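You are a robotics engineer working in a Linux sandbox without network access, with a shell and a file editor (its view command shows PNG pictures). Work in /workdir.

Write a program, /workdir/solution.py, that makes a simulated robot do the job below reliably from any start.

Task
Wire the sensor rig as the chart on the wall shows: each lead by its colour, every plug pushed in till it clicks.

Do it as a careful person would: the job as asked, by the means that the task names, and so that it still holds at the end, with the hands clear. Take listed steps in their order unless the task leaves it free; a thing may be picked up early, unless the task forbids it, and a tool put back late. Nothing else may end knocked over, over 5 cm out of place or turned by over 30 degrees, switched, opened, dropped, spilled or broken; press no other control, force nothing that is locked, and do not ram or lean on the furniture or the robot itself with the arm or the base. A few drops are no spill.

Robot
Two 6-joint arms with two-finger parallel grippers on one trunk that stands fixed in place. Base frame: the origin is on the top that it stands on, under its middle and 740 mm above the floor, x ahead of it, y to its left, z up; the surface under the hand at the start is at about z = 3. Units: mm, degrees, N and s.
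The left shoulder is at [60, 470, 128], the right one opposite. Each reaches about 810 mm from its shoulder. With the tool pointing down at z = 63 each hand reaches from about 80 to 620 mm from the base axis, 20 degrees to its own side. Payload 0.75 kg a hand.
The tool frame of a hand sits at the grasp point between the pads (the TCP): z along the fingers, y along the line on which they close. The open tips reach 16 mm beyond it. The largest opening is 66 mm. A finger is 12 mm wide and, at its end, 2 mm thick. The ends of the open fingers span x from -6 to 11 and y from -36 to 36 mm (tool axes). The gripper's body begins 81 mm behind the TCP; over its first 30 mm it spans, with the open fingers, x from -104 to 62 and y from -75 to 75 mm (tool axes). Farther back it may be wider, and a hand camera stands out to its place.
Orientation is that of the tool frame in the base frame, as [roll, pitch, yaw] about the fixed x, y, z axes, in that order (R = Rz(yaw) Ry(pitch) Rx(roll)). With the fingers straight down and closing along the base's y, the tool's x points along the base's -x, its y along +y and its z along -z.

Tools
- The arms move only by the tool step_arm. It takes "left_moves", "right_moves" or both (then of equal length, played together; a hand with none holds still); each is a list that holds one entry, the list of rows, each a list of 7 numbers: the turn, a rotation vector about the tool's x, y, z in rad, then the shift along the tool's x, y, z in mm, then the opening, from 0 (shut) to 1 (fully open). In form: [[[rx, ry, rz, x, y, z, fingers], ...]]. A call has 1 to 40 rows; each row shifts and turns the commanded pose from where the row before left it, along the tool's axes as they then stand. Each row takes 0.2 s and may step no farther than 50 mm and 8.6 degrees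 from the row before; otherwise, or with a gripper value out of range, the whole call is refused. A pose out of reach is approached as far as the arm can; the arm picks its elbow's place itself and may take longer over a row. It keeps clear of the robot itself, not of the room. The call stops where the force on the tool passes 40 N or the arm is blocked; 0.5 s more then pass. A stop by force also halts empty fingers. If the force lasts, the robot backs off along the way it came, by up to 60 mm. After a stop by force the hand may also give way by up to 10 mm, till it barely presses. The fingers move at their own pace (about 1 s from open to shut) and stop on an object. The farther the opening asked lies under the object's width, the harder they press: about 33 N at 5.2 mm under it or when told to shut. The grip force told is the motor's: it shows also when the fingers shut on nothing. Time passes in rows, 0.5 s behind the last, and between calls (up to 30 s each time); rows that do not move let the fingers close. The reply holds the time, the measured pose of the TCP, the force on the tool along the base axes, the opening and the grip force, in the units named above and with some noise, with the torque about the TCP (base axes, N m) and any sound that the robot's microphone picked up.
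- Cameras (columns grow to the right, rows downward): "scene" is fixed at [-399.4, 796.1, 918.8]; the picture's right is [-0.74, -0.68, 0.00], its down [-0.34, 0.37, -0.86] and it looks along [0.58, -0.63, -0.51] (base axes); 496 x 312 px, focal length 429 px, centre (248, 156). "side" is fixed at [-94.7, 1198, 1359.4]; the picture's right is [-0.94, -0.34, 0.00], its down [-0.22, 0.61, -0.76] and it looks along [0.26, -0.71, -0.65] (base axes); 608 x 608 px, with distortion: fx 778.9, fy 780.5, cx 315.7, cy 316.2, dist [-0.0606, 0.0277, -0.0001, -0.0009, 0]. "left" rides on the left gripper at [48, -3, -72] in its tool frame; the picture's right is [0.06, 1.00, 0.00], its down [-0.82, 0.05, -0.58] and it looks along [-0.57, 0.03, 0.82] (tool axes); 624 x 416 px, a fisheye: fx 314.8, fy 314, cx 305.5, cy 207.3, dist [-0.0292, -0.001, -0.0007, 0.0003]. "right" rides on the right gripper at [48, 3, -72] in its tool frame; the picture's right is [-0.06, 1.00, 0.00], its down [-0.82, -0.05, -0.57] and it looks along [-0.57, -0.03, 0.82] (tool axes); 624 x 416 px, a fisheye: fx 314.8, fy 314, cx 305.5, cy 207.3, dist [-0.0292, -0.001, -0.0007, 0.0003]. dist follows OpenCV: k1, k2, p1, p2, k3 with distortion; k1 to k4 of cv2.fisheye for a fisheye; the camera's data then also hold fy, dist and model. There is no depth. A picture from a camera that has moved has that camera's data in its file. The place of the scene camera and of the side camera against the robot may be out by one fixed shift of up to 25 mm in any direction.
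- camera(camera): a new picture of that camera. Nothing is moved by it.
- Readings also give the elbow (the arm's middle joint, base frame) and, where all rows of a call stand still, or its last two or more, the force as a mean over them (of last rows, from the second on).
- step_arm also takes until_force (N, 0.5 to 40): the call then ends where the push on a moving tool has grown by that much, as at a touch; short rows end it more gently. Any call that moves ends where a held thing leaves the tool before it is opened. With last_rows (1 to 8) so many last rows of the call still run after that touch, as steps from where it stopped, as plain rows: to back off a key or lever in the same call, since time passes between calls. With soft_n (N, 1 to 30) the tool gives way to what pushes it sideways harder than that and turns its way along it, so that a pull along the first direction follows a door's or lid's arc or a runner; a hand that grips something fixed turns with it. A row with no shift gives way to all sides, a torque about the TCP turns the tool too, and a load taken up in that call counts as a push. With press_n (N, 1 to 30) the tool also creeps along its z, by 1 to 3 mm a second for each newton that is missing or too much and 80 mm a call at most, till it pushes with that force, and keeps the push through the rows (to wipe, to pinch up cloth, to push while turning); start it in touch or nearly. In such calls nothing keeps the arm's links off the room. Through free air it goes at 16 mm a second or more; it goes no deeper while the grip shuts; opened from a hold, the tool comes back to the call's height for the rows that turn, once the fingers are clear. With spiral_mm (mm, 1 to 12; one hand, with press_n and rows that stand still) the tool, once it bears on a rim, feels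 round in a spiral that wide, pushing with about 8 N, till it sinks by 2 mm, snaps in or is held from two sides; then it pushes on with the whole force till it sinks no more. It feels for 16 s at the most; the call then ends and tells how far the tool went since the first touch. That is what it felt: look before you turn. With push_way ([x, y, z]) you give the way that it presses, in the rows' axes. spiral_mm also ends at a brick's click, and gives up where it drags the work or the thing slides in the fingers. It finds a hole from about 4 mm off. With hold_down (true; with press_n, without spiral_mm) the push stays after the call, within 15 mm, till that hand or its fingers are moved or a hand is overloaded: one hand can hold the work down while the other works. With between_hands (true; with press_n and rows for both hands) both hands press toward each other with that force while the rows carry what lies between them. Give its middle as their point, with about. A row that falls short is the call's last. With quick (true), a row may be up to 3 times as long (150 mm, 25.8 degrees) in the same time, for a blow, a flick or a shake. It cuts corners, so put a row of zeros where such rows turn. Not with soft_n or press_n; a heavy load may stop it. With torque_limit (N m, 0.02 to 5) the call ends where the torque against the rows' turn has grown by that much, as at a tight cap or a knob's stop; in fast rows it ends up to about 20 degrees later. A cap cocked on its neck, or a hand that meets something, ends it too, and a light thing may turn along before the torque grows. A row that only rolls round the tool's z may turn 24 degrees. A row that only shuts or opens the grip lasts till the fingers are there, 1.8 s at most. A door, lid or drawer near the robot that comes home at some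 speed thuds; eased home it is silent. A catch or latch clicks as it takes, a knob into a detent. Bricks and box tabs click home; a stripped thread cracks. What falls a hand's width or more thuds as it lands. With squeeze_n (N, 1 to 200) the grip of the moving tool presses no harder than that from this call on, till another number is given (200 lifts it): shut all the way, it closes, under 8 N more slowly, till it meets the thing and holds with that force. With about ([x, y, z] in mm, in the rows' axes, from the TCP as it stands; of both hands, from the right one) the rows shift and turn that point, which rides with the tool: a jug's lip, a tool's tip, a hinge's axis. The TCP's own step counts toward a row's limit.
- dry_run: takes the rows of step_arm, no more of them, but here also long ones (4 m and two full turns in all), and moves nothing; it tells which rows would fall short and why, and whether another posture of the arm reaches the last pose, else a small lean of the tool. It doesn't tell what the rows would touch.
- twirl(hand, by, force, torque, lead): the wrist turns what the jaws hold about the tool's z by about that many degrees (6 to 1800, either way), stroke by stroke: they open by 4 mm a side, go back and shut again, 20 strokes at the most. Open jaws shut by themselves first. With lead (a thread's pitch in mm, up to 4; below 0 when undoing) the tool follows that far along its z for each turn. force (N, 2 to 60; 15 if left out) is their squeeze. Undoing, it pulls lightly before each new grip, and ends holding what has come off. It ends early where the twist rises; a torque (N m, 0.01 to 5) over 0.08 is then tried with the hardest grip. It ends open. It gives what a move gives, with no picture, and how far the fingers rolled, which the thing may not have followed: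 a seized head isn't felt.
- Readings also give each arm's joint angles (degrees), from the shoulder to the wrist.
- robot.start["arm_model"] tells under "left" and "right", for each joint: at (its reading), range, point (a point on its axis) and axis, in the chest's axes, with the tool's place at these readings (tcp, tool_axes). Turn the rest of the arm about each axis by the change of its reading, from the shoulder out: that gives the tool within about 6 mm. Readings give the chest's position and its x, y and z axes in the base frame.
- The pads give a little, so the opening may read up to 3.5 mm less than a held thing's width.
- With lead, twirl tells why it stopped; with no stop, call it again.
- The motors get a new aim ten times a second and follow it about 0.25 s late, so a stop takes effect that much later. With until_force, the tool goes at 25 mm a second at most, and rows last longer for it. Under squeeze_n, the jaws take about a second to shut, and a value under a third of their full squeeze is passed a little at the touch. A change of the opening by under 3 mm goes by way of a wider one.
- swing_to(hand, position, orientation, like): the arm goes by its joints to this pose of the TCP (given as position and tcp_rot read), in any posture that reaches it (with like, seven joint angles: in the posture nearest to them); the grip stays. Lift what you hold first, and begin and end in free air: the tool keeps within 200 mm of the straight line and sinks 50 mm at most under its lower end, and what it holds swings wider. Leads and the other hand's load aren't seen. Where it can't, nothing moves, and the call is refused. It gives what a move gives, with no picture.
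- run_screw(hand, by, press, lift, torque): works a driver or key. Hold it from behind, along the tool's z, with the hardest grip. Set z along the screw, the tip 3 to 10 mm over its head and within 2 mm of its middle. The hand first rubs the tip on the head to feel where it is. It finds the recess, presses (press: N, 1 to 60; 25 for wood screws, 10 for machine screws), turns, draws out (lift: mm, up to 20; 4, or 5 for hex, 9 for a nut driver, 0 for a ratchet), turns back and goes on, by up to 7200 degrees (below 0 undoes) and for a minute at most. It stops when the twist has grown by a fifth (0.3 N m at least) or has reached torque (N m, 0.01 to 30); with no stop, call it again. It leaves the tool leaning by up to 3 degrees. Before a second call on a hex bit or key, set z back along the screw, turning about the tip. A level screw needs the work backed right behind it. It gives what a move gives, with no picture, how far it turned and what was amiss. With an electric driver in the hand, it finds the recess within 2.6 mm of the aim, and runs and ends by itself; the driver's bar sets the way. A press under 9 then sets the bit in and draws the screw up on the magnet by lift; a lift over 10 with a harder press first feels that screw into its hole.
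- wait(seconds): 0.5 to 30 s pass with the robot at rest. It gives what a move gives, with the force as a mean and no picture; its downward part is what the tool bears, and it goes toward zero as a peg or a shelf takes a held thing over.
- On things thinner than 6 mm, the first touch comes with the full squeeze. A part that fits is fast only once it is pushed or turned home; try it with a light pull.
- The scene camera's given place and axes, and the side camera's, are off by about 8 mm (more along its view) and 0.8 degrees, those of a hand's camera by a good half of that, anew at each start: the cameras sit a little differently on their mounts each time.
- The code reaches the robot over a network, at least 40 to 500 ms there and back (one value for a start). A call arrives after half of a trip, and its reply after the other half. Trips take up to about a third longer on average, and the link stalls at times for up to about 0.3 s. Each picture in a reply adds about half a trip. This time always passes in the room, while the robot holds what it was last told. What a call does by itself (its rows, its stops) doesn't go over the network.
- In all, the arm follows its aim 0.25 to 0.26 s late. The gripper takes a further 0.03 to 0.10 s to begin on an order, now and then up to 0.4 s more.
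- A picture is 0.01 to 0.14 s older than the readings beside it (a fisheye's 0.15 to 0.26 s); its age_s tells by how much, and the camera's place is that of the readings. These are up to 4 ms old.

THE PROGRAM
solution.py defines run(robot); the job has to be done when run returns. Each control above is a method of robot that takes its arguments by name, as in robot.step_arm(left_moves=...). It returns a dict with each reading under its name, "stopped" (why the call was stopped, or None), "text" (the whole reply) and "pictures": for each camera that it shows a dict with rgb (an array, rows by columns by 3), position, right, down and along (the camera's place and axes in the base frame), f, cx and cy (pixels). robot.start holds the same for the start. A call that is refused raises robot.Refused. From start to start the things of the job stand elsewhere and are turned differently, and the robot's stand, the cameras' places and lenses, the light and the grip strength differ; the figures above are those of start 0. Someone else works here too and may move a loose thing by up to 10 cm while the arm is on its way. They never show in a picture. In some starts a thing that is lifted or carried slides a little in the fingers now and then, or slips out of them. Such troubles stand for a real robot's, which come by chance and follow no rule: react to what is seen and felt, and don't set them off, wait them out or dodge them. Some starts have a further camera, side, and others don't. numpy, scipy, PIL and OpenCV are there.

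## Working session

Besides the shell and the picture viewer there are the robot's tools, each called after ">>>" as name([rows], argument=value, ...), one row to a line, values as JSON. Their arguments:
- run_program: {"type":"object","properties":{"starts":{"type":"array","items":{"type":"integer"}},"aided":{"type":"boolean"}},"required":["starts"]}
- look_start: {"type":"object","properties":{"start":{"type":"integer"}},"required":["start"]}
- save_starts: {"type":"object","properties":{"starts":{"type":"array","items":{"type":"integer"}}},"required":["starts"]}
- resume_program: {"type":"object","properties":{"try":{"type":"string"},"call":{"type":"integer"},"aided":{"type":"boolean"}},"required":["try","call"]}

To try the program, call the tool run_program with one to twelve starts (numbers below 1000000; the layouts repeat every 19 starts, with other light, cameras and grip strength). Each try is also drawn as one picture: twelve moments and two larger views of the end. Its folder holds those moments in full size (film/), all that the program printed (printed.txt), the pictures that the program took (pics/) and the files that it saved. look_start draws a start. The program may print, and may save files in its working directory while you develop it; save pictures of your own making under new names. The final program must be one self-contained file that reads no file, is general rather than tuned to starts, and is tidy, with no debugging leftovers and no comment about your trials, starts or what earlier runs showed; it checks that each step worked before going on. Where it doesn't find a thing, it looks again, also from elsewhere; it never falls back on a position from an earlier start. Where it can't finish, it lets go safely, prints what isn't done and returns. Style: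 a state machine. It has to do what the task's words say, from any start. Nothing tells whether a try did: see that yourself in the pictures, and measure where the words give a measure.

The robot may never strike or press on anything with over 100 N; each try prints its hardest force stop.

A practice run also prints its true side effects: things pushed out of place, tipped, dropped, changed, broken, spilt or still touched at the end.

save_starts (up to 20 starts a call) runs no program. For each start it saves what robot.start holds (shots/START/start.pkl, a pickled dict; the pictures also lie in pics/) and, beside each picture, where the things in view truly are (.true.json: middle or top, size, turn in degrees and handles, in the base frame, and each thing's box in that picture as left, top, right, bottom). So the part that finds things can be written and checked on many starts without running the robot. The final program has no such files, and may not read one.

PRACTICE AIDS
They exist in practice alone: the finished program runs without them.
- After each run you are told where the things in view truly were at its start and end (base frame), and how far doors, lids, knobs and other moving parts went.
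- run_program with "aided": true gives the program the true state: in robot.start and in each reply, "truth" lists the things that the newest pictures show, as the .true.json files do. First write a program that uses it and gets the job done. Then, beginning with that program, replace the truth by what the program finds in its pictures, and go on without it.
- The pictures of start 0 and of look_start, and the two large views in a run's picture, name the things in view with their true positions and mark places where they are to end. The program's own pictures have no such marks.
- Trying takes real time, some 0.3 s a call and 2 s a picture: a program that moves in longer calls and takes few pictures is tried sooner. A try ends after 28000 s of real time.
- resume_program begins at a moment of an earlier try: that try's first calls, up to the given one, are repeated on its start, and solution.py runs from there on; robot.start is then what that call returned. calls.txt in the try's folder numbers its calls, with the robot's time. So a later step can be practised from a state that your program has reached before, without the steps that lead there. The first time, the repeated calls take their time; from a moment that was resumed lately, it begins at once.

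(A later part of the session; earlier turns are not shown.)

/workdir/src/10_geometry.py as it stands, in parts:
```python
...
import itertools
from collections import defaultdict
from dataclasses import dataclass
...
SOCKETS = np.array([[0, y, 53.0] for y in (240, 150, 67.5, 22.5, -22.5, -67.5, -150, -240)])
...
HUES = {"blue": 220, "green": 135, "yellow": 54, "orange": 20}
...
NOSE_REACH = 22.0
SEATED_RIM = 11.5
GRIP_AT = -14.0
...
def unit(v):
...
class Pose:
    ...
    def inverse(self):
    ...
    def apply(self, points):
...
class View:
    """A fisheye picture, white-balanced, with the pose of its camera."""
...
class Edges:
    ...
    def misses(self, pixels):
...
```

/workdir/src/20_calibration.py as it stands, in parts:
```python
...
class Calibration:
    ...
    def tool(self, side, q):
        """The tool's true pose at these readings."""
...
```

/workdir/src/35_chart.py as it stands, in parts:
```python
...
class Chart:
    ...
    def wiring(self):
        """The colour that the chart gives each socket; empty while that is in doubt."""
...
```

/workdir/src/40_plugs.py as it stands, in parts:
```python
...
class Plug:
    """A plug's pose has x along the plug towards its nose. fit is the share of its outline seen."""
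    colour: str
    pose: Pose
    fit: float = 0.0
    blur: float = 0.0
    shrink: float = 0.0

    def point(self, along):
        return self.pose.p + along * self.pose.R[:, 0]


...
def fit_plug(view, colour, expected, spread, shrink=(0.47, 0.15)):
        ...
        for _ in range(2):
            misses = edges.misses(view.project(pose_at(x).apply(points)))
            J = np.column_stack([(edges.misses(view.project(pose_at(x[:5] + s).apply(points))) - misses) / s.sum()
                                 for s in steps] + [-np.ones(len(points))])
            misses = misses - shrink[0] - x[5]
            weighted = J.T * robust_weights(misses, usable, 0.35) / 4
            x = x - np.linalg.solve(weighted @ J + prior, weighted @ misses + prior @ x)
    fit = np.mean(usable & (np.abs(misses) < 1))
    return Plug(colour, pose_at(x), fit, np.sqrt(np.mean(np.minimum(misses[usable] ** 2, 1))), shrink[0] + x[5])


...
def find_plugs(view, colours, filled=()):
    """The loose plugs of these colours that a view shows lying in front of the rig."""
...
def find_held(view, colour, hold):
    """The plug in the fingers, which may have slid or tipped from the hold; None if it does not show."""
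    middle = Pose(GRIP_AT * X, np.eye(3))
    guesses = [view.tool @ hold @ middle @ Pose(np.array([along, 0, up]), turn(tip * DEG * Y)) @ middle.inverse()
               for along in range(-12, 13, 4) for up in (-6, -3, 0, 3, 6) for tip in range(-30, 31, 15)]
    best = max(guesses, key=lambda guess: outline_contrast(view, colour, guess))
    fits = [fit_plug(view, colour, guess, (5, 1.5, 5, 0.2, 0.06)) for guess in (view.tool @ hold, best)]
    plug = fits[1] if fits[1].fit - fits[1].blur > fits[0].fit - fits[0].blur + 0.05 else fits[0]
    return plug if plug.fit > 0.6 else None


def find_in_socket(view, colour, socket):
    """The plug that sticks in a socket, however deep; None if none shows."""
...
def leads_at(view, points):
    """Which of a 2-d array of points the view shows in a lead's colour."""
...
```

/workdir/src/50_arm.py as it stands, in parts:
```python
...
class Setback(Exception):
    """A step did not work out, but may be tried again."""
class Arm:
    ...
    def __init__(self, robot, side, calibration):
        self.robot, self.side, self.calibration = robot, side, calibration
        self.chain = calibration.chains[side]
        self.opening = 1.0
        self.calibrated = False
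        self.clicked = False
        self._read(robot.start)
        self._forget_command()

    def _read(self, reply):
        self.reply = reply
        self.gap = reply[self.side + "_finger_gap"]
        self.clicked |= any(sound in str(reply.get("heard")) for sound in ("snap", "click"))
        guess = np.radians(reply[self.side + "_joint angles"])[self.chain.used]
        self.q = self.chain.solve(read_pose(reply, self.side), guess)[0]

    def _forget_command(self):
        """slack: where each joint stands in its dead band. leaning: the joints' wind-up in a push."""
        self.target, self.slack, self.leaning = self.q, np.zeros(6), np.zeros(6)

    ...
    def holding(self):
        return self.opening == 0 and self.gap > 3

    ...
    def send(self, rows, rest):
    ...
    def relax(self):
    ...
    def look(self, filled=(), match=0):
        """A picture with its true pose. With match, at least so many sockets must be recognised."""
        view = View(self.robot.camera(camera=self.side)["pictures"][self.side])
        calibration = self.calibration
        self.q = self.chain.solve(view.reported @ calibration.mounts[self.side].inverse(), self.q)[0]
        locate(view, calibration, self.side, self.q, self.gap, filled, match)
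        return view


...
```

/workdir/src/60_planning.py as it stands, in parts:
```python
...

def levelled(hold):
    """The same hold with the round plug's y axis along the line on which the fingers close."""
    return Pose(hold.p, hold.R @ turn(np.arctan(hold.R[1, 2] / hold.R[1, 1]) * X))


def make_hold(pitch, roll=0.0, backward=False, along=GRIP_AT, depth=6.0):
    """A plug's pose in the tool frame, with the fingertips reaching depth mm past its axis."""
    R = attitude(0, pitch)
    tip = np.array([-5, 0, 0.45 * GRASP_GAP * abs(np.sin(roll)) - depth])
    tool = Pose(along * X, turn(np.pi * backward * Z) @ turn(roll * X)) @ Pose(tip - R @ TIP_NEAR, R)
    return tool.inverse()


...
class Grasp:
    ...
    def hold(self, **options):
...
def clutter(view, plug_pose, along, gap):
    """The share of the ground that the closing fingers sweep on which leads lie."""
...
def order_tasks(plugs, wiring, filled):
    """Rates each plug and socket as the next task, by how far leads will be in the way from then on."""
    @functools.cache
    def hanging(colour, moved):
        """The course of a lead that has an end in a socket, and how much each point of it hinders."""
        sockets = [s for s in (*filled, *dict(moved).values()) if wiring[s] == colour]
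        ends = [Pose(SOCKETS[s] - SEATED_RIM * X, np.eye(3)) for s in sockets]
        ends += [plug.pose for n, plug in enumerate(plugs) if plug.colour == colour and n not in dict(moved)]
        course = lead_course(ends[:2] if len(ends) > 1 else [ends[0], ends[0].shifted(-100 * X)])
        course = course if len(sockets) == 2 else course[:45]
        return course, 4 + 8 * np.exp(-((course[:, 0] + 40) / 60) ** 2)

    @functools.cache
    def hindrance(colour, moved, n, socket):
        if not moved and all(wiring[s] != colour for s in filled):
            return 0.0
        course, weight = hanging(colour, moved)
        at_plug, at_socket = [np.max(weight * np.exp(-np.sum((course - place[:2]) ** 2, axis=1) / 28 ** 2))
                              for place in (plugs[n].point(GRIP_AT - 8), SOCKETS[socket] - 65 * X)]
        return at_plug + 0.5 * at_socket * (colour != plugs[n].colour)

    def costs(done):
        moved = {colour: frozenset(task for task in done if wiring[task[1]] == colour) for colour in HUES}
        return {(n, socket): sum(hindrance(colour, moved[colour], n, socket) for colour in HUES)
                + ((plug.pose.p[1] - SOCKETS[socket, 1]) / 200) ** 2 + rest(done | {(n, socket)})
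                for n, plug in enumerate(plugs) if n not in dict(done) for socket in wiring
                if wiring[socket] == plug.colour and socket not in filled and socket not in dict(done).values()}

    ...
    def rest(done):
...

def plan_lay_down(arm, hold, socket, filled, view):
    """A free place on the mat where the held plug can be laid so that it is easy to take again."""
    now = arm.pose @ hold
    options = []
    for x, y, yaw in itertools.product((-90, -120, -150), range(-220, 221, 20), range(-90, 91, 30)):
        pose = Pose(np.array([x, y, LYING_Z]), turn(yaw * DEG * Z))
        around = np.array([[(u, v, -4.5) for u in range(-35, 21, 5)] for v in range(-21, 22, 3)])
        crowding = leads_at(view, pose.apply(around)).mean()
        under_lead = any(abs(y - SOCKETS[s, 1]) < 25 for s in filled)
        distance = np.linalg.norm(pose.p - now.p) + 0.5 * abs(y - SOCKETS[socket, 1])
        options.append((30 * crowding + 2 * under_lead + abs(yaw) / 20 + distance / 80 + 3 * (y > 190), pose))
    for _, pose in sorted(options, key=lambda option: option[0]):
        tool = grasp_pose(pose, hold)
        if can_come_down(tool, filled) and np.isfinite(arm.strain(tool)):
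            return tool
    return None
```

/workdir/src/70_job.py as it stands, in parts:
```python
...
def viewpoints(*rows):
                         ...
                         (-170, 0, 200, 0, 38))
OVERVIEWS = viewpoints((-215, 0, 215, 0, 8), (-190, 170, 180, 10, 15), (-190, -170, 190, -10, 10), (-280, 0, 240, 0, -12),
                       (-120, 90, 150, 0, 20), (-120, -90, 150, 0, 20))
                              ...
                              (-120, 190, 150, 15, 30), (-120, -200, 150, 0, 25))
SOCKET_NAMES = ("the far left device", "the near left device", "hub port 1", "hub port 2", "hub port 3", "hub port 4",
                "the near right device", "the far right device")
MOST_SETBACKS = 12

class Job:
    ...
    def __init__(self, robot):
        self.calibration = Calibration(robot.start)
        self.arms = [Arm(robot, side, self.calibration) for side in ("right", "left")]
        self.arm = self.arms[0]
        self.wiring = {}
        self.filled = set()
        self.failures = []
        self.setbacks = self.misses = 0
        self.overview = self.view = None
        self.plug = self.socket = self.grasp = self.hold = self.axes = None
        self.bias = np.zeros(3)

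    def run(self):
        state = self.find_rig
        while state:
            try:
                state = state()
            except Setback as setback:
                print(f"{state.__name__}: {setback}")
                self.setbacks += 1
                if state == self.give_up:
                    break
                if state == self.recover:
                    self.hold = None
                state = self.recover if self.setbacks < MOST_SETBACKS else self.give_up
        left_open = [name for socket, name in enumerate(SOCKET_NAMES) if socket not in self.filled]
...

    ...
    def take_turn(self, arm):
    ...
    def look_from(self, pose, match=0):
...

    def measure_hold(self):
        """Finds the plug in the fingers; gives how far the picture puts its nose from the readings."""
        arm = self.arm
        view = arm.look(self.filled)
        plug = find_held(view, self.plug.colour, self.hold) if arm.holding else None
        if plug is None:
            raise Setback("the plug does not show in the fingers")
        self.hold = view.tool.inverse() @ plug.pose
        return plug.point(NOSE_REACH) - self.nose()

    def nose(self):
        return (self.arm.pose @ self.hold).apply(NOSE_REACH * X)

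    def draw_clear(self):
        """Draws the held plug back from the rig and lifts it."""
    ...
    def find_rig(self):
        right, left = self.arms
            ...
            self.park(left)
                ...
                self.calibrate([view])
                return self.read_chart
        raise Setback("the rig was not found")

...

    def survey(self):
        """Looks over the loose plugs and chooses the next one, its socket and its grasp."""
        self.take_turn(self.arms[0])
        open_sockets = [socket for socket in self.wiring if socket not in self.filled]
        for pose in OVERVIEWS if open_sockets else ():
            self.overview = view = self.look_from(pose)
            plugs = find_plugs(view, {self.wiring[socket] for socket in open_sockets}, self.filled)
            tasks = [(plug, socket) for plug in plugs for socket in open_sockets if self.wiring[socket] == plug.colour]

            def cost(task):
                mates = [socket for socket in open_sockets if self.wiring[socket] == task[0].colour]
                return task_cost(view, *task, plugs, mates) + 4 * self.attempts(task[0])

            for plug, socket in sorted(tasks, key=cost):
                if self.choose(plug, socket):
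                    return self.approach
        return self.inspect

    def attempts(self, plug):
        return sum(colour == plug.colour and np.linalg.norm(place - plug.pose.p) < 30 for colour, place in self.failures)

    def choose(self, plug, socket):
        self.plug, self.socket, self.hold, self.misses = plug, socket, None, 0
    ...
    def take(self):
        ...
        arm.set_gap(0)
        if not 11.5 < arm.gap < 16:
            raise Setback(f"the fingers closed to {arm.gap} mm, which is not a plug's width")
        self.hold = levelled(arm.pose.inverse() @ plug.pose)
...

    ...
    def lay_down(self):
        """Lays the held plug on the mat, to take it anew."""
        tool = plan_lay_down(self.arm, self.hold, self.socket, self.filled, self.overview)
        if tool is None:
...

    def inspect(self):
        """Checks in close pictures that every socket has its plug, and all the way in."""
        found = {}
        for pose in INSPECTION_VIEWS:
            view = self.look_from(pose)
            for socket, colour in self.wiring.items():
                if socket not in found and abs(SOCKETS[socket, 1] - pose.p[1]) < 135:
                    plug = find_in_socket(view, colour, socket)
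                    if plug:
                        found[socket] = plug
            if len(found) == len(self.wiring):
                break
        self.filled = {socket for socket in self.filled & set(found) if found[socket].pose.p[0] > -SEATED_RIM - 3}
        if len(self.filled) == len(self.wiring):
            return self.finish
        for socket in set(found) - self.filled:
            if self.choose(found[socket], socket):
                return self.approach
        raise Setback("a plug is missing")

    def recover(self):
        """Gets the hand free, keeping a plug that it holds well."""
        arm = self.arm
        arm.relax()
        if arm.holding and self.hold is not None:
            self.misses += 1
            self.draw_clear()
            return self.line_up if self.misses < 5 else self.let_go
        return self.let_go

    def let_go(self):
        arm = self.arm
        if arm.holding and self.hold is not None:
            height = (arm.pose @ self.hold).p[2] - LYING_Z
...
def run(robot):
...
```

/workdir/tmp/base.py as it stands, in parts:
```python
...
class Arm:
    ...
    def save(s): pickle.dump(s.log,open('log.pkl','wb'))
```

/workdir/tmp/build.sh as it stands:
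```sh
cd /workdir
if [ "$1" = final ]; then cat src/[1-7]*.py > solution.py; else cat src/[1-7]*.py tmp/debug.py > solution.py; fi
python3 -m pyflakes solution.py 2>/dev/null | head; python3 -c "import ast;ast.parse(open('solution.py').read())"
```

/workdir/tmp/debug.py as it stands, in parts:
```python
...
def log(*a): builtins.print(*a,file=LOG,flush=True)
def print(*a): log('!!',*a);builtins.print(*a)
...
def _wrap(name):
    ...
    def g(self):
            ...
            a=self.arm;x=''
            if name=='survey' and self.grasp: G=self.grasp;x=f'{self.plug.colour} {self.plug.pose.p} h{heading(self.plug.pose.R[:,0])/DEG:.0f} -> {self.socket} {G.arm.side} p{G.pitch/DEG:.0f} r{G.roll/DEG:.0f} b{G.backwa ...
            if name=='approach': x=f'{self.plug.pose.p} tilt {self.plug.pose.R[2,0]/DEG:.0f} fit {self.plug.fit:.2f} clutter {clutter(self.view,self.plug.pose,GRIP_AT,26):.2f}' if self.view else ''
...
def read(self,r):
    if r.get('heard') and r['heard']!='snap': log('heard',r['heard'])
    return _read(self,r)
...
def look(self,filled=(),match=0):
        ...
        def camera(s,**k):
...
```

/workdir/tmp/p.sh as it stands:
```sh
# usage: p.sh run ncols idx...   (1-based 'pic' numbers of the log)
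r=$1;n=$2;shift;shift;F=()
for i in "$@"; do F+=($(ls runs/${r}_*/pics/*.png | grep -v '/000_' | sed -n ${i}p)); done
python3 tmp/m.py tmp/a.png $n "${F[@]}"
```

View /workdir/tmp/a.png

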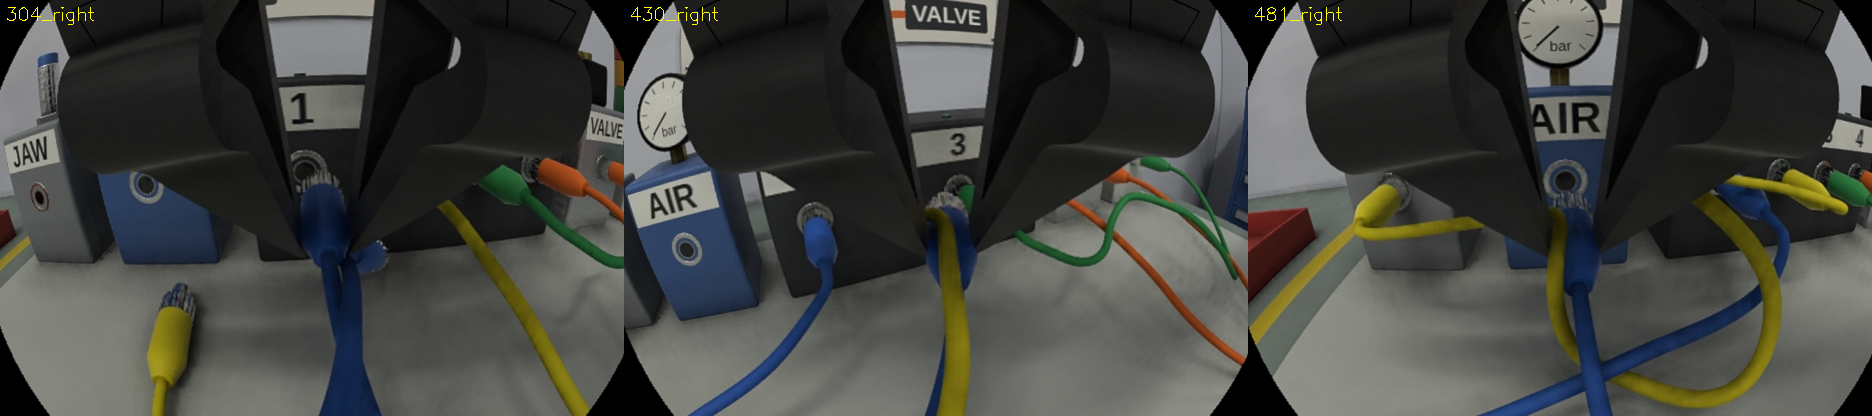

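```bash
cd /workdir && python3 - <<'E'
p='src/60_planning.py';s=open(p).read()
a=s.index('def levelled(');b=s.index('def make_hold(')
s=s[:a]+'''def centred(hold):
    """The hold once the closing fingers have brought the round plug to their middle plane."""
    ahead, left = unit(hold.R[:, 0] * (X + Z)), np.sign(hold.R[1, 1]) * Y
    return Pose(hold.p * (X + Z), np.column_stack([ahead, left, np.cross(ahead, left)]))


'''+s[b:]
s=s.replace("levelled(","centred(")
s=s.replace('''    def costs(done):
        moved = {colour: frozenset(task for task in done if wiring[task[1]] == colour) for colour in HUES}
        return {(n, socket): sum(hindrance(colour, moved[colour], n, socket) for colour in HUES)
                + ((plug.pose.p[1] - SOCKETS[socket, 1]) / 200) ** 2 + rest(done | {(n, socket)})
''','''    @functools.cache
    def travel(n, socket):
        """Long ways cost, and so does twisting the lead over itself."""
        plug, y = plugs[n], SOCKETS[socket, 1]
        twisted = any((mate.pose.p[1] - plug.pose.p[1]) * (SOCKETS[s, 1] - y) < 0 for mate in plugs for s in wiring
                      if mate.colour == wiring[s] == plug.colour and s not in filled)
        return ((plug.pose.p[1] - y) / 200) ** 2 + 1.5 * twisted

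    def costs(done):
        moved = {colour: frozenset(task for task in done if wiring[task[1]] == colour) for colour in HUES}
        return {(n, socket): sum(hindrance(colour, moved[colour], n, socket) for colour in HUES)
                + travel(n, socket) + rest(done | {(n, socket)})
''')
s=s.replace("def plan_lay_down(arm, hold, socket, filled, view):","def plan_lay_down(arm, hold, socket, filled, views):")
s=s.replace("crowding = leads_at(view, pose.apply(around)).mean()","crowding = max(leads_at(view, pose.apply(around)).mean() for view in views)")
open(p,'w').write(s)

p='src/40_plugs.py';s=open(p).read()
s=s.replace("return plug if plug.fit > 0.6 else None","return plug if plug.fit > 0.38 else None")
s=s.replace("fits[1].fit - fits[1].blur > fits[0].fit - fits[0].blur + 0.05","fits[1].fit > fits[0].fit + 0.08")
open(p,'w').write(s)

p='src/50_arm.py';s=open(p).read()
s=s.replace("        self.clicked = False\n","        self.clicked = self.popped = False\n")
s=s.replace("""        self.clicked |= any(sound in str(reply.get("heard")) for sound in ("snap", "click"))
""","""        self._listen(reply)
""")
s=s.replace("""    def _forget_command(self):""","""    def _listen(self, reply):
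        \"\"\"A plug clicks as it latches and pops as it is pulled out.\"\"\"
        heard = str(reply.get("heard"))
        self.clicked |= "snap" in heard or "click" in heard
        self.popped |= "pop" in heard

    def _forget_command(self):""")
s=s.replace("return self.opening == 0 and self.gap > 3","return self.opening == 0 and 11.5 < self.gap < 16")
s=s.replace("""        view = View(self.robot.camera(camera=self.side)["pictures"][self.side])
        calibration = self.calibration
""","""        reply = self.robot.camera(camera=self.side)
        self._listen(reply)
        view, calibration = View(reply["pictures"][self.side]), self.calibration
""")
open(p,'w').write(s)

p='src/70_job.py';s=open(p).read()
a=s.index('OVERVIEWS =');b=s.index('SOCKET_NAMES')
s=s[:a]+'''OVERVIEWS = viewpoints((-215, 95, 215, 0, 14), (-225, -95, 215, 0, 10), (-300, 0, 220, 0, 8), (-150, 170, 160, 10, 20),
                       (-150, -170, 160, -10, 20), (-140, 0, 160, 0, 15), (-210, 220, 220, 20, 15), (-230, -240, 220, -20, 5))
INSPECTION_VIEWS = viewpoints((-95, 110, 150, 0, 20), (-95, -110, 150, 0, 20), (-95, 0, 150, 0, 20),
                              (-110, 190, 150, 15, 28), (-110, -200, 150, 0, 25), (-130, 60, 120, 0, 32), (-130, -60, 120, 0, 32))
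'''+s[b:]
s=s.replace("MOST_SETBACKS = 12","MOST_SETBACKS = 25")
s=s.replace("self.failures = []","self.tried = []").replace("self.failures","self.tried")
s=s.replace("        self.overview = self.view = None\n","        self.overviews, self.view = [], None\n")
a=s.index('    def measure_hold(self):');b=s.index('    def nose(self):')
s=s[:a]+'''    def measure_hold(self):
        """Finds the plug in the fingers; gives how far the picture puts its nose from the readings."""
        arm = self.arm
        if not arm.holding:
            raise Setback("the plug has left the fingers")
        view = arm.look(self.filled)
        plug = find_held(view, self.plug.colour, self.hold)
        if plug:
            self.hold = view.tool.inverse() @ plug.pose
        else:
            self.misses += 1
        return (view.tool @ self.hold).apply(NOSE_REACH * X) - self.nose()

'''+s[b:]
a=s.index('    def survey(self):');b=s.index('    def attempts(self, plug):')
s=s[:a]+'''    def survey(self):
        """Looks over the loose plugs and chooses the next one, its socket and its grasp."""
        self.take_turn(self.arms[0])
        wanted = Counter(colour for socket, colour in self.wiring.items() if socket not in self.filled)
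        if not wanted or any(arm.popped for arm in self.arms):
            return self.inspect
        plugs, self.overviews = [], []
        for pose in OVERVIEWS:
            self.overviews.append(self.look_from(pose))
            for plug in find_plugs(self.overviews[-1], wanted, self.filled):
                if all(np.linalg.norm(plug.point(GRIP_AT) - p.point(GRIP_AT)) > 20 for p in plugs if p.colour == plug.colour):
                    plug.clutter = clutter(self.overviews[-1], plug.pose, GRIP_AT, 34)
                    plugs.append(plug)
            if not wanted - Counter(plug.colour for plug in plugs):
                break
        tasks = order_tasks(plugs, self.wiring, self.filled)
        for _, plug, socket in sorted(tasks, key=lambda task: task[0] + 12 * task[1].clutter + 4 * self.attempts(task[1])):
            if self.choose(plug, socket):
                return self.approach
        return self.inspect

'''+s[b:]
s=s.replace("""        if not 11.5 < arm.gap < 16:
""","""        if not arm.holding:
""").replace("levelled(","centred(")
s=s.replace("self.filled, self.overview)","self.filled, self.overviews)")
a=s.index('    def inspect(self):');b=s.index('    def let_go(self):')
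s=s[:a]+'''    def inspect(self):
        """Checks in close pictures which sockets have their plug, and whether it is all the way in."""
        for arm in self.arms:
            arm.popped = False
        seen = defaultdict(list)
        for pose in INSPECTION_VIEWS:
            view = self.look_from(pose)
            for socket, colour in self.wiring.items():
                plug = abs(SOCKETS[socket, 1] - pose.p[1]) < 135 and find_in_socket(view, colour, socket)
                if plug:
                    seen[socket].append(plug)
            seated = {socket for socket in self.filled & set(seen)
                      if np.mean([plug.pose.p[0] for plug in seen[socket]]) > -SEATED_RIM - 3}
            if len(seated) == len(self.wiring):
                return self.finish
        self.filled = seated
        for socket in set(seen) - seated:
            if self.choose(seen[socket][0], socket):
                return self.approach
        raise Setback("not every plug is in")

    def recover(self):
        """Gets the hand free, keeping a plug that it holds well."""
        arm = self.arm
        arm.relax()
        arm.send([], 4)
        if arm.holding and self.hold is not None:
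            self.misses += 1
            self.draw_clear()
            return self.line_up if self.misses < 6 else self.let_go
        return self.let_go

'''+s[b:]
open(p,'w').write(s)
p='src/10_geometry.py';s=open(p).read()
s=s.replace("from collections import defaultdict","from collections import Counter, defaultdict")
open(p,'w').write(s)
p='src/40_plugs.py';s=open(p).read()
s=s.replace("    shrink: float = 0.0\n","    clutter: float = 0.0\n")
s=s.replace(", np.sqrt(np.mean(np.minimum(misses[usable] ** 2, 1))), shrink[0] + x[5])",", np.sqrt(np.mean(np.minimum(misses[usable] ** 2, 1))))")
open(p,'w').write(s)

p='tmp/debug.py';s=open(p).read()
s=s.replace("if r.get('heard') and r['heard']!='snap': log('heard',r['heard'])","if r.get('heard') and r['heard']!='snap': log('heard',r['heard'],r['clock'])")
s=s.replace("if name=='survey' and self.grasp:","if name=='survey' and self.grasp and self.socket not in self.filled:")
open(p,'w').write(s)
E
cat > tmp/s.py <<'E'
# condensed log view: s.py run...
import sys,glob,re
for r in sys.argv[1:]:
  for d in sorted(glob.glob(f'runs/{r}_*')):
    out=[];L=open(d+'/log.txt').read().splitlines();line=''
    for l in L:
        w=l.split()
        if l.startswith('!!') or l.startswith('heard') or l.startswith('#'): line+=' <'+l.lstrip('! ')[:70]+'>';continue
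        if l.startswith('  in socket'): line+=f' {w[2]}:{w[3].strip("(,")}';continue
        if len(w)<3: continue
        n=w[2]
        if n=='survey':
            out.append(line);m=re.search(r'survey (\w+) \[(.*?)\] (h\S+) -> (\d) (\w+) (.*)',l)
            line=f'{w[1]} '+(f'{m[1][0]}({",".join(str(round(float(x))) for x in m[2].split()[:2])}) {m[3]}>{m[4]} {m[5][0]} {m[6].replace("p32 r0 b0 ","")}' if m else 'survey')
        elif n=='approach': line+=' '+' '.join(w[-5:]).replace('fit ','f').replace('clutter ','cl')
        elif n=='take': line+=f' g{w[4]}'
        elif n in('line_up','push'):
            m=re.search(r'entry \[(.*?)\].* F (\d+)',l);line+=f' {n[0].upper()}[{" ".join(m[1].split())}]'+(f'F{m[2]}' if n=='push' else '') if m else ' '+n
        elif n in('find_rig','read_chart'): line+=f' {n} {w[1]}'
        else: line+=' '+n
    out.append(line);print('==',d);print('\n'.join(out))
E
bash tmp/build.sh
```

```text
(no output)
```

>>> run_program(starts=[0,9,12,14])

```text
start 0: the program ran to its end; ended at 476 s after 319 calls; force stops 0; side effects: none; picture: runs/014_start0/film.png
truly, at the start (base frame, mm): yellow lead middle [345.0, -97.0, 6.0]; yellow plug middle [469.0, -75.0, 11.0], turned -100.0 degrees; yellow plug middle [456.0, -158.0, 11.0], turned -100.0 degrees; blue lead middle [354.0, 9.0, 6.0]; blue plug middle [474.0, 51.0, 11.0], turned -90.0 degrees; blue plug middle [474.0, -33.0, 11.0], turned -90.0 degrees; orange lead middle [226.0, -284.0, 6.0]; orange plug middle [353.0, -292.0, 11.0], turned -113.0 degrees; orange plug middle [320.0, -369.0, 11.0], turned -113.0 degrees; green lead middle [349.0, -261.0, 7.0]; green plug middle [473.0, -221.0, 11.0], turned -98.0 degrees; green plug middle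 [461.0, -305.0, 11.0], turned -98.0 degrees; black loupe middle [260.0, 410.0, 20.0], turned -90.0 degrees; red caddy middle [450.0, 290.0, 15.0], turned -90.0 degrees; orange oilstone middle [250.0, 338.0, 13.0], turned 0.0 degrees; marking blue tin middle [260.0, 255.0, 16.0], turned -90.0 degrees
truly, at the end (base frame, mm): yellow lead middle [406.0, -69.0, 30.0]; yellow plug middle [511.0, 40.0, 53.0], turned -89.0 degrees; yellow plug middle [511.0, -178.0, 53.0], turned -90.0 degrees; blue lead middle [398.0, -93.0, 42.0]; blue plug middle [511.0, -133.0, 54.0], turned -89.0 degrees; blue plug middle [511.0, -50.0, 54.0], turned 95.0 degrees; orange lead middle [394.0, -310.0, 34.0]; orange plug middle [511.0, -268.0, 54.0], turned -90.0 degrees; orange plug middle [511.0, -350.0, 54.0], turned -90.0 degrees; green lead middle [422.0, -333.0, 45.0]; green plug middle [511.0, -222.0, 54.0], turned -91.0 degrees; green plug middle [510.0, -440.0, 54.0], turned -91.0 degrees; black loupe middle [260.0, 410.0, 20.0], turned -90.0 degrees; red caddy middle [450.0, 290.0, 15.0], turned -90.0 degrees; orange oilstone middle [250.0, 338.0, 13.0], turned 0.0 degrees; marking blue tin middle [260.0, 255.0, 16.0], turned -90.0 degrees
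The rig is wired as the chart shows.

start 9: the program ran to its end; ended at 467 s after 344 calls; force stops 0; side effects: none; picture: runs/014_start9/film.png
truly, at the start (base frame, mm): yellow lead middle [173.0, -261.0, 6.0]; yellow plug middle [285.0, -202.0, 11.0], turned -82.0 degrees; yellow plug middle [297.0, -285.0, 11.0], turned -82.0 degrees; blue lead middle [240.0, 21.0, 6.0]; blue plug middle [360.0, 61.0, 11.0], turned -91.0 degrees; blue plug middle [359.0, -23.0, 11.0], turned -91.0 degrees; orange lead middle [279.0, -385.0, 6.0]; orange plug middle [405.0, -371.0, 11.0], turned -103.0 degrees; orange plug middle [386.0, -453.0, 11.0], turned -103.0 degrees; green lead middle [297.0, -244.0, 11.0]; green plug middle [416.0, -213.0, 11.0], turned -94.0 degrees; green plug middle [411.0, -298.0, 11.0], turned -94.0 degrees; black loupe middle [210.0, 410.0, 20.0], turned -90.0 degrees; red caddy middle [400.0, 290.0, 15.0], turned -90.0 degrees; orange oilstone middle [200.0, 338.0, 13.0], turned 0.0 degrees; marking blue tin middle [210.0, 255.0, 16.0], turned -90.0 degrees
truly, at the end (base frame, mm): yellow lead middle [354.0, -69.0, 34.0]; yellow plug middle [461.0, 40.0, 53.0], turned -89.0 degrees; yellow plug middle [461.0, -178.0, 53.0], turned -89.0 degrees; blue lead middle [345.0, -92.0, 27.0]; blue plug middle [461.0, -50.0, 52.0], turned -91.0 degrees; blue plug middle [461.0, -133.0, 52.0], turned -90.0 degrees; orange lead middle [345.0, -302.0, 29.0]; orange plug middle [461.0, -268.0, 52.0], turned -89.0 degrees; orange plug middle [461.0, -350.0, 53.0], turned -89.0 degrees; green lead middle [355.0, -329.0, 31.0]; green plug middle [461.0, -223.0, 53.0], turned -89.0 degrees; green plug middle [461.0, -440.0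, 53.0], turned -91.0 degrees; black loupe middle [210.0, 410.0, 20.0], turned -90.0 degrees; red caddy middle [400.0, 290.0, 15.0], turned -90.0 degrees; orange oilstone middle [200.0, 338.0, 13.0], turned 0.0 degrees; marking blue tin middle [210.0, 255.0, 16.0], turned -90.0 degrees
push: no click with the nose -2 mm in
The rig is wired as the chart shows.

start 12: the program ran to its end; ended at 686 s after 407 calls; force stops 0; side effects: none; picture: runs/014_start12/film.png
truly, at the start (base frame, mm): yellow lead middle [152.0, -265.0, 6.0]; yellow plug middle [260.0, -188.0, 11.0], turned -74.0 degrees; yellow plug middle [275.0, -278.0, 11.0], turned -73.0 degrees; blue lead middle [235.0, 63.0, 6.0]; blue plug middle [358.0, 34.0, 11.0], turned -123.0 degrees; blue plug middle [313.0, -37.0, 11.0], turned -123.0 degrees; orange lead middle [283.0, -301.0, 6.0]; orange plug middle [407.0, -273.0, 11.0], turned -97.0 degrees; orange plug middle [397.0, -356.0, 11.0], turned -97.0 degrees; green lead middle [308.0, -161.0, 11.0]; green plug middle [431.0, -148.0, 11.0], turned -102.0 degrees; green plug middle [414.0, -231.0, 11.0], turned -102.0 degrees; black loupe middle [210.0, 410.0, 20.0], turned -90.0 degrees; red caddy middle [400.0, 290.0, 15.0], turned -90.0 degrees; orange oilstone middle [200.0, 338.0, 13.0], turned 0.0 degrees; marking blue tin middle [210.0, 255.0, 16.0], turned -90.0 degrees
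truly, at the end (base frame, mm): yellow lead middle [367.0, -91.0, 43.0]; yellow plug middle [460.0, 39.0, 53.0], turned -88.0 degrees; yellow plug middle [461.0, -178.0, 52.0], turned -89.0 degrees; blue lead middle [345.0, -90.0, 28.0]; blue plug middle [461.0, -50.0, 53.0], turned -90.0 degrees; blue plug middle [461.0, -133.0, 53.0], turned -90.0 degrees; orange lead middle [345.0, -308.0, 30.0]; orange plug middle [461.0, -268.0, 53.0], turned -89.0 degrees; orange plug middle [461.0, -350.0, 54.0], turned -90.0 degrees; green lead middle [379.0, -289.0, 45.0]; green plug middle [461.0, -222.0, 53.0], turned -92.0 degrees; green plug middle [461.0, -439.0, 53.0], turned -93.0 degrees; black loupe middle [210.0, 410.0, 20.0], turned -90.0 degrees; red caddy middle [400.0, 290.0, 15.0], turned -90.0 degrees; orange oilstone middle [200.0, 338.0, 13.0], turned 0.0 degrees; marking blue tin middle [210.0, 255.0, 16.0], turned -90.0 degrees
take: the plug has left the fingers
take: the fingers closed to 2.1 mm, which is not a plug's width
approach: the plug is not where it was seen
approach: the plug is not where it was seen
The rig is wired as the chart shows.

start 14: the program ran to its end; ended at 616 s after 393 calls; force stops 0; side effects: none; picture: runs/014_start14/film.png
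truly, at the start (base frame, mm): yellow lead middle [176.0, -152.0, 6.0]; yellow plug middle [300.0, -127.0, 11.0], turned -98.0 degrees; yellow plug middle [288.0, -210.0, 11.0], turned -98.0 degrees; blue lead middle [296.0, 9.0, 6.0]; blue plug middle [418.0, 42.0, 11.0], turned -94.0 degrees; blue plug middle [412.0, -41.0, 11.0], turned -94.0 degrees; orange lead middle [141.0, -276.0, 5.0]; orange plug middle [267.0, -277.0, 11.0], turned -110.0 degrees; orange plug middle [238.0, -356.0, 11.0], turned -110.0 degrees; green lead middle [303.0, -305.0, 11.0]; green plug middle [416.0, -250.0, 11.0], turned -83.0 degrees; green plug middle [426.0, -334.0, 11.0], turned -83.0 degrees; black loupe middle [210.0, 410.0, 20.0], turned -90.0 degrees; red caddy middle [400.0, 290.0, 15.0], turned -90.0 degrees; orange oilstone middle [200.0, 338.0, 13.0], turned 0.0 degrees; marking blue tin middle [210.0, 255.0, 16.0], turned -90.0 degrees
truly, at the end (base frame, mm): yellow lead middle [356.0, -68.0, 31.0]; yellow plug middle [461.0, 40.0, 54.0], turned -90.0 degrees; yellow plug middle [461.0, -177.0, 53.0], turned -90.0 degrees; blue lead middle [355.0, -54.0, 38.0]; blue plug middle [461.0, -50.0, 52.0], turned -90.0 degrees; blue plug middle [459.0, -131.0, 53.0], turned -93.0 degrees; orange lead middle [356.0, -326.0, 37.0]; orange plug middle [460.0, -350.0, 54.0], turned -89.0 degrees; orange plug middle [461.0, -268.0, 54.0], turned -89.0 degrees; green lead middle [368.0, -308.0, 36.0]; green plug middle [460.0, -223.0, 52.0], turned -89.0 degrees; green plug middle [461.0, -440.0, 54.0], turned -91.0 degrees; red caddy middle [400.0, 290.0, 15.0], turned -90.0 degrees; black loupe middle [210.0, 410.0, 20.0], turned -90.0 degrees; orange oilstone middle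 [200.0, 338.0, 13.0], turned 0.0 degrees; marking blue tin middle [210.0, 255.0, 16.0], turned -90.0 degrees
The rig is wired as the chart shows.
```

```bash
cd /workdir && python3 tmp/s.py 014
```

```text
== runs/014_start0
 find_rig pic5 read_chart pic6
pic8 g(-49,-22) h-9>4 r c0.0 -0 f0.94 cl0.00 g13.7 L[-2.9 -0.5 -0.6] P[9.4 -0.3 2.7]F23
pic12 y(-66,41) h-10>3 r c0.0 -1 f0.96 cl0.00 g14.0 L[-3. -0.1 0.1] P[8.9 -0.4 0.6]F18
pic16 g(-61,-109) h-6>7 r c0.0 -0 f0.93 cl0.00 g13.0 L[-3.3 0.2 -0.1] P[8.8 -0.4 3.]F26
pic20 b(-49,252) h1>2 r p42 r0 b0 c2.6 -1 f0.94 cl0.00 g14.0 L[-2.8 0.2 -0.9] P[8.9 -1.1 1.2]F20
pic24 o(-170,-95) h-23>5 r c0.0 -2 f0.94 cl0.00 g13.7 L[-2.5 -0.5 0.4] P[9.2 -0.5 2.8]F26
pic28 o(-205,-190) h-65>6 r c0.0 -2 f0.94 cl0.00 g13.0 L[-2.5 0.3 0.2] P[9.4 -0.9 1.9]F23
pic32 y(-52,127) h-7>0 r c1.7 -1 f0.96 cl0.12 g13.2 L[-3.8 -0.1 0.1] P[10.4 -1. -0.1]F16
pic36 b(-47,158) h18>1 r c0.0 -2 f0.92 cl0.00 g13.3 L[-2.7 0.5 0.2] P[10.5 -0.4 1.2]F18
pic39 survey 2:1.0 4:0.6 3:0.3 1:1.0 0:0.9 4:0.2 3:0.4 5:1.2 7:0.2 6:1.0 inspect <The rig is wired as the chart shows.>
== runs/014_start12
 find_rig pic5 read_chart pic6
pic9 g(-58,-33) h-12>7 r c0.0 -1 f0.94 cl0.00 g13.8 L[-2.6 -0. 0.5] P[9.8 0. 3.]F23
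pic14 y(-213,13) h16>0 r c0.9 -1 f0.94 cl0.00 g13.8 L[-3. 0.5 0.4] P[9.3 -0.1 0.8]F16
pic19 o(-65,-73) h-7>5 r c0.0 -2 f0.94 cl0.00 g13.9 L[-2.3 0. -0.3] P[9. -0.4 3.]F20
pic23 o(-75,-159) h-6>6 r c0.0 -2 f0.94 cl0.00 g13.8 L[-2.6 0.1 0.2] P[9.5 -0.4 2.8]F20
pic27 g(-45,24) h58>4 r c0.0 -4 f0.94 cl0.00 g13.1 L[-3.6 -0.3 -0.3] P[10.2 -0.5 1.]F23
pic32 y(-145,-81) h-92>3 r c0.0 -4 f0.79 cl0.00 g2.8 <take: the plug has left the fingers> recover let_go
pic41 b(-160,161) h-32>2 r c0.0 -2 f0.79 cl0.08 g2.1 <take: the fingers closed to 2.1 mm, which is not a plug's width> recover let_go
pic45 b(-114,232) h-32>1 r p32 r7 b0 c2.7 -2 f0.94 cl0.00 g13.2 L[-1.6 0.9 -0.1] P[9.3 -0.3 0.8]F16
pic50 b(-76,123) h23>2 r c0.0 -1 f0.94 cl0.00 g13.1 L[-2.9 -0.7 -0.1] P[9.8 -0.2 0.8]F18
pic55 y(-143,-99) h-93>3 r c0.0 1 f0.79 cl0.38 <approach: the plug is not where it was seen> recover let_go
pic58 y(-144,-98) h-93>3 r c0.0 1 f0.81 cl0.33 <approach: the plug is not where it was seen> recover let_go
pic65 y(-143,-99) h-89>3 r c0.0 -4 f0.62 cl0.24 g12.8 L[-2.7 0. 0.2] P[9.5 -0.3 0.3]F20
pic68 survey 2:-0.1 4:None 3:-0.2 1:-0.4 0:None 4:None 3:-0.4 5:0.3 7:None 6:0.7 2:None 4:-0.3 3:-0.2 5:0.2 2:-0.1 1:-0.0 0:0.4 5:-0.7 7:1.5 6:1.3 inspect <The rig is wired as the chart shows.>
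== runs/014_start14
 find_rig pic5 read_chart pic8
pic10 g(-56,-49) h7>4 r c0.0 -0 f0.94 cl0.00 g14.0 L[-3.1 0.3 -0.4] P[8.6 -0.4 2.1]F20
pic21 b(-60,158) h-4>2 r c0.0 -2 f0.94 cl0.00 g14.2 L[-2.9 -0.3 0.9] P[8.9 -0.8 2.6]F18
pic26 b(-54,245) h17>1 r c0.0 -1 f0.94 cl0.00 g13.1 L[-3.7 0.8 -0.5] P[9.6 -0.7 2.1]F20
pic37 o(-234,-159) h-20>5 r c0.0 -2 f0.96 cl0.00 g14.2 L[-2.9 0. -0.8] P[8.9 -0.4 2.5]F23
pic48 y(-172,72) h-7>0 r c1.0 -1 f0.71 cl0.00 g14.1 L[-2.1 1. -0.] P[9.2 -1.1 1.2]F16
pic53 y(-184,-10) h-77>3 r c0.0 -2 f0.94 cl0.00 g13.1 L[-1.9 0.6 0.3] P[9. -0.5 2.2]F23
pic57 g(-59,-130) h128>7 r p27 r0 b1 c12.8 1 f0.61 cl0.00 g13.4 line_up lay_down
pic60 g(-87,-205) h-77>7 r c0.0 -1 f0.96 cl0.00 g13.2 L[-3.7 -0.3 0.1] P[9.5 0.2 2.7]F23
pic64 o(-201,-25) h61>6 r c0.6 -1 f0.94 cl0.00 g13.1 L[-2.4 0.8 -0.3] P[9.8 0.1 2.3]F23
pic67 survey 2:-1.5 4:-1.9 3:None 1:-0.5 0:1.2 4:-1.5 3:-0.0 5:1.1 7:0.8 6:0.5 inspect <The rig is wired as the chart shows.>
== runs/014_start9
 find_rig pic5 read_chart pic8
pic9 b(-113,178) h-1>2 r c0.0 -2 f0.94 cl0.00 g14.2 L[-2.6 0.7 0.5] P[8.6 -0.3 1.3]F16
pic13 b(-112,263) h35>1 r c0.0 -1 f0.94 cl0.00 g13.2 L[-3.1 -0. -0.9] P[9.2 -0.1 0.4]F16
pic17 g(-56,-13) h-3>4 r c0.0 -1 f0.94 cl0.00 g13.9 L[-3. 0.5 -0.] P[9.6 0.2 2.6]F23
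pic21 g(-61,-101) h-2>7 r c0.0 -1 f0.94 cl0.00 g13.3 L[-3. -0.4 0.6] P[8.9 -0. 4.2]F23
pic26 y(-187,-2) h8>0 r c1.0 -1 f0.94 cl0.00 g13.9 L[-2. -1. 1.7] <push: no click with the nose -2 mm in> P[-42.6 -4.6 21.9]F8 L[-3.9 0.4 -0.4] P[9.9 -1.2 1.2]F16
pic33 y(-176,-70) h-72>3 r c0.0 -1 f0.94 cl0.00 g13.3 L[-1.3 0.5 -0.4] P[8.5 -0.8 0.6]F18
pic38 o(-66,-173) h-13>5 r c0.0 -1 f0.94 cl0.00 g13.9 L[-4.8 -0.8 -0.6] P[8.6 -0.3 0.5]F18
pic43 o(-87,-257) h-24>6 r c0.0 -1 f0.94 cl0.00 g13.2 L[-3.3 0.3 0.4] P[9.6 -0.7 1.5]F23
pic46 survey 2:-0.7 4:0.5 3:-1.0 1:-0.3 0:0.8 4:0.3 3:-0.5 5:-0.9 7:0.1 6:0.6 inspect <The rig is wired as the chart shows.>
```

```bash
cd /workdir && sed -i 's/runs\/${r}_\*/runs\/${r}*/' tmp/p.sh && bash tmp/p.sh 014_start12 3 32 33 34 41 42 55 56 66 67
```

```text
(no output)
```

View /workdir/tmp/a.png

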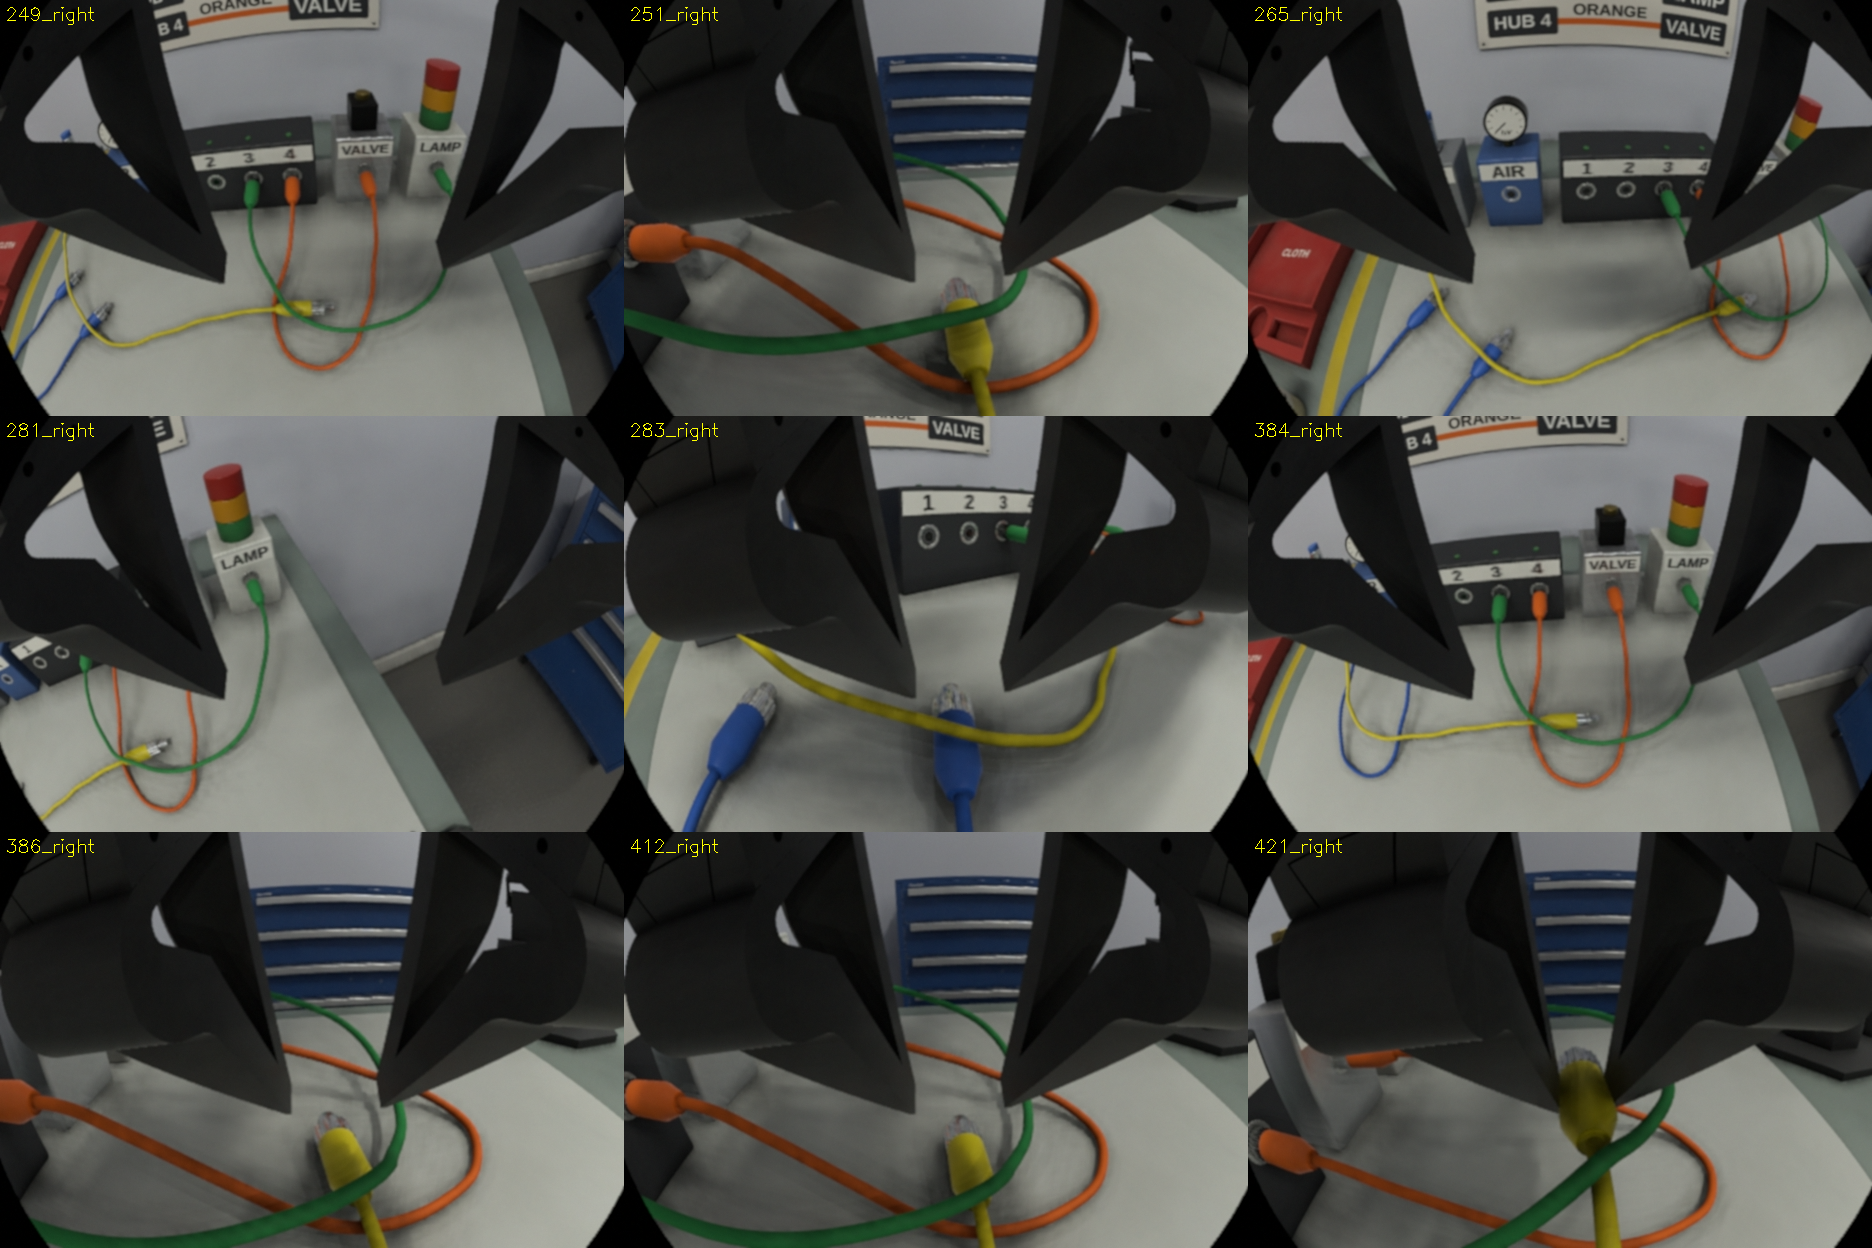

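```bash
cd /workdir && bash tmp/p.sh 014_start14 3 25 37 57 58 66 68 && python3 -c "
from PIL import Image
a=Image.open('tmp/a.png');a.resize((a.width*3//4,a.height*3//4)).save('tmp/a.png')"
```

```text
(no output)
```

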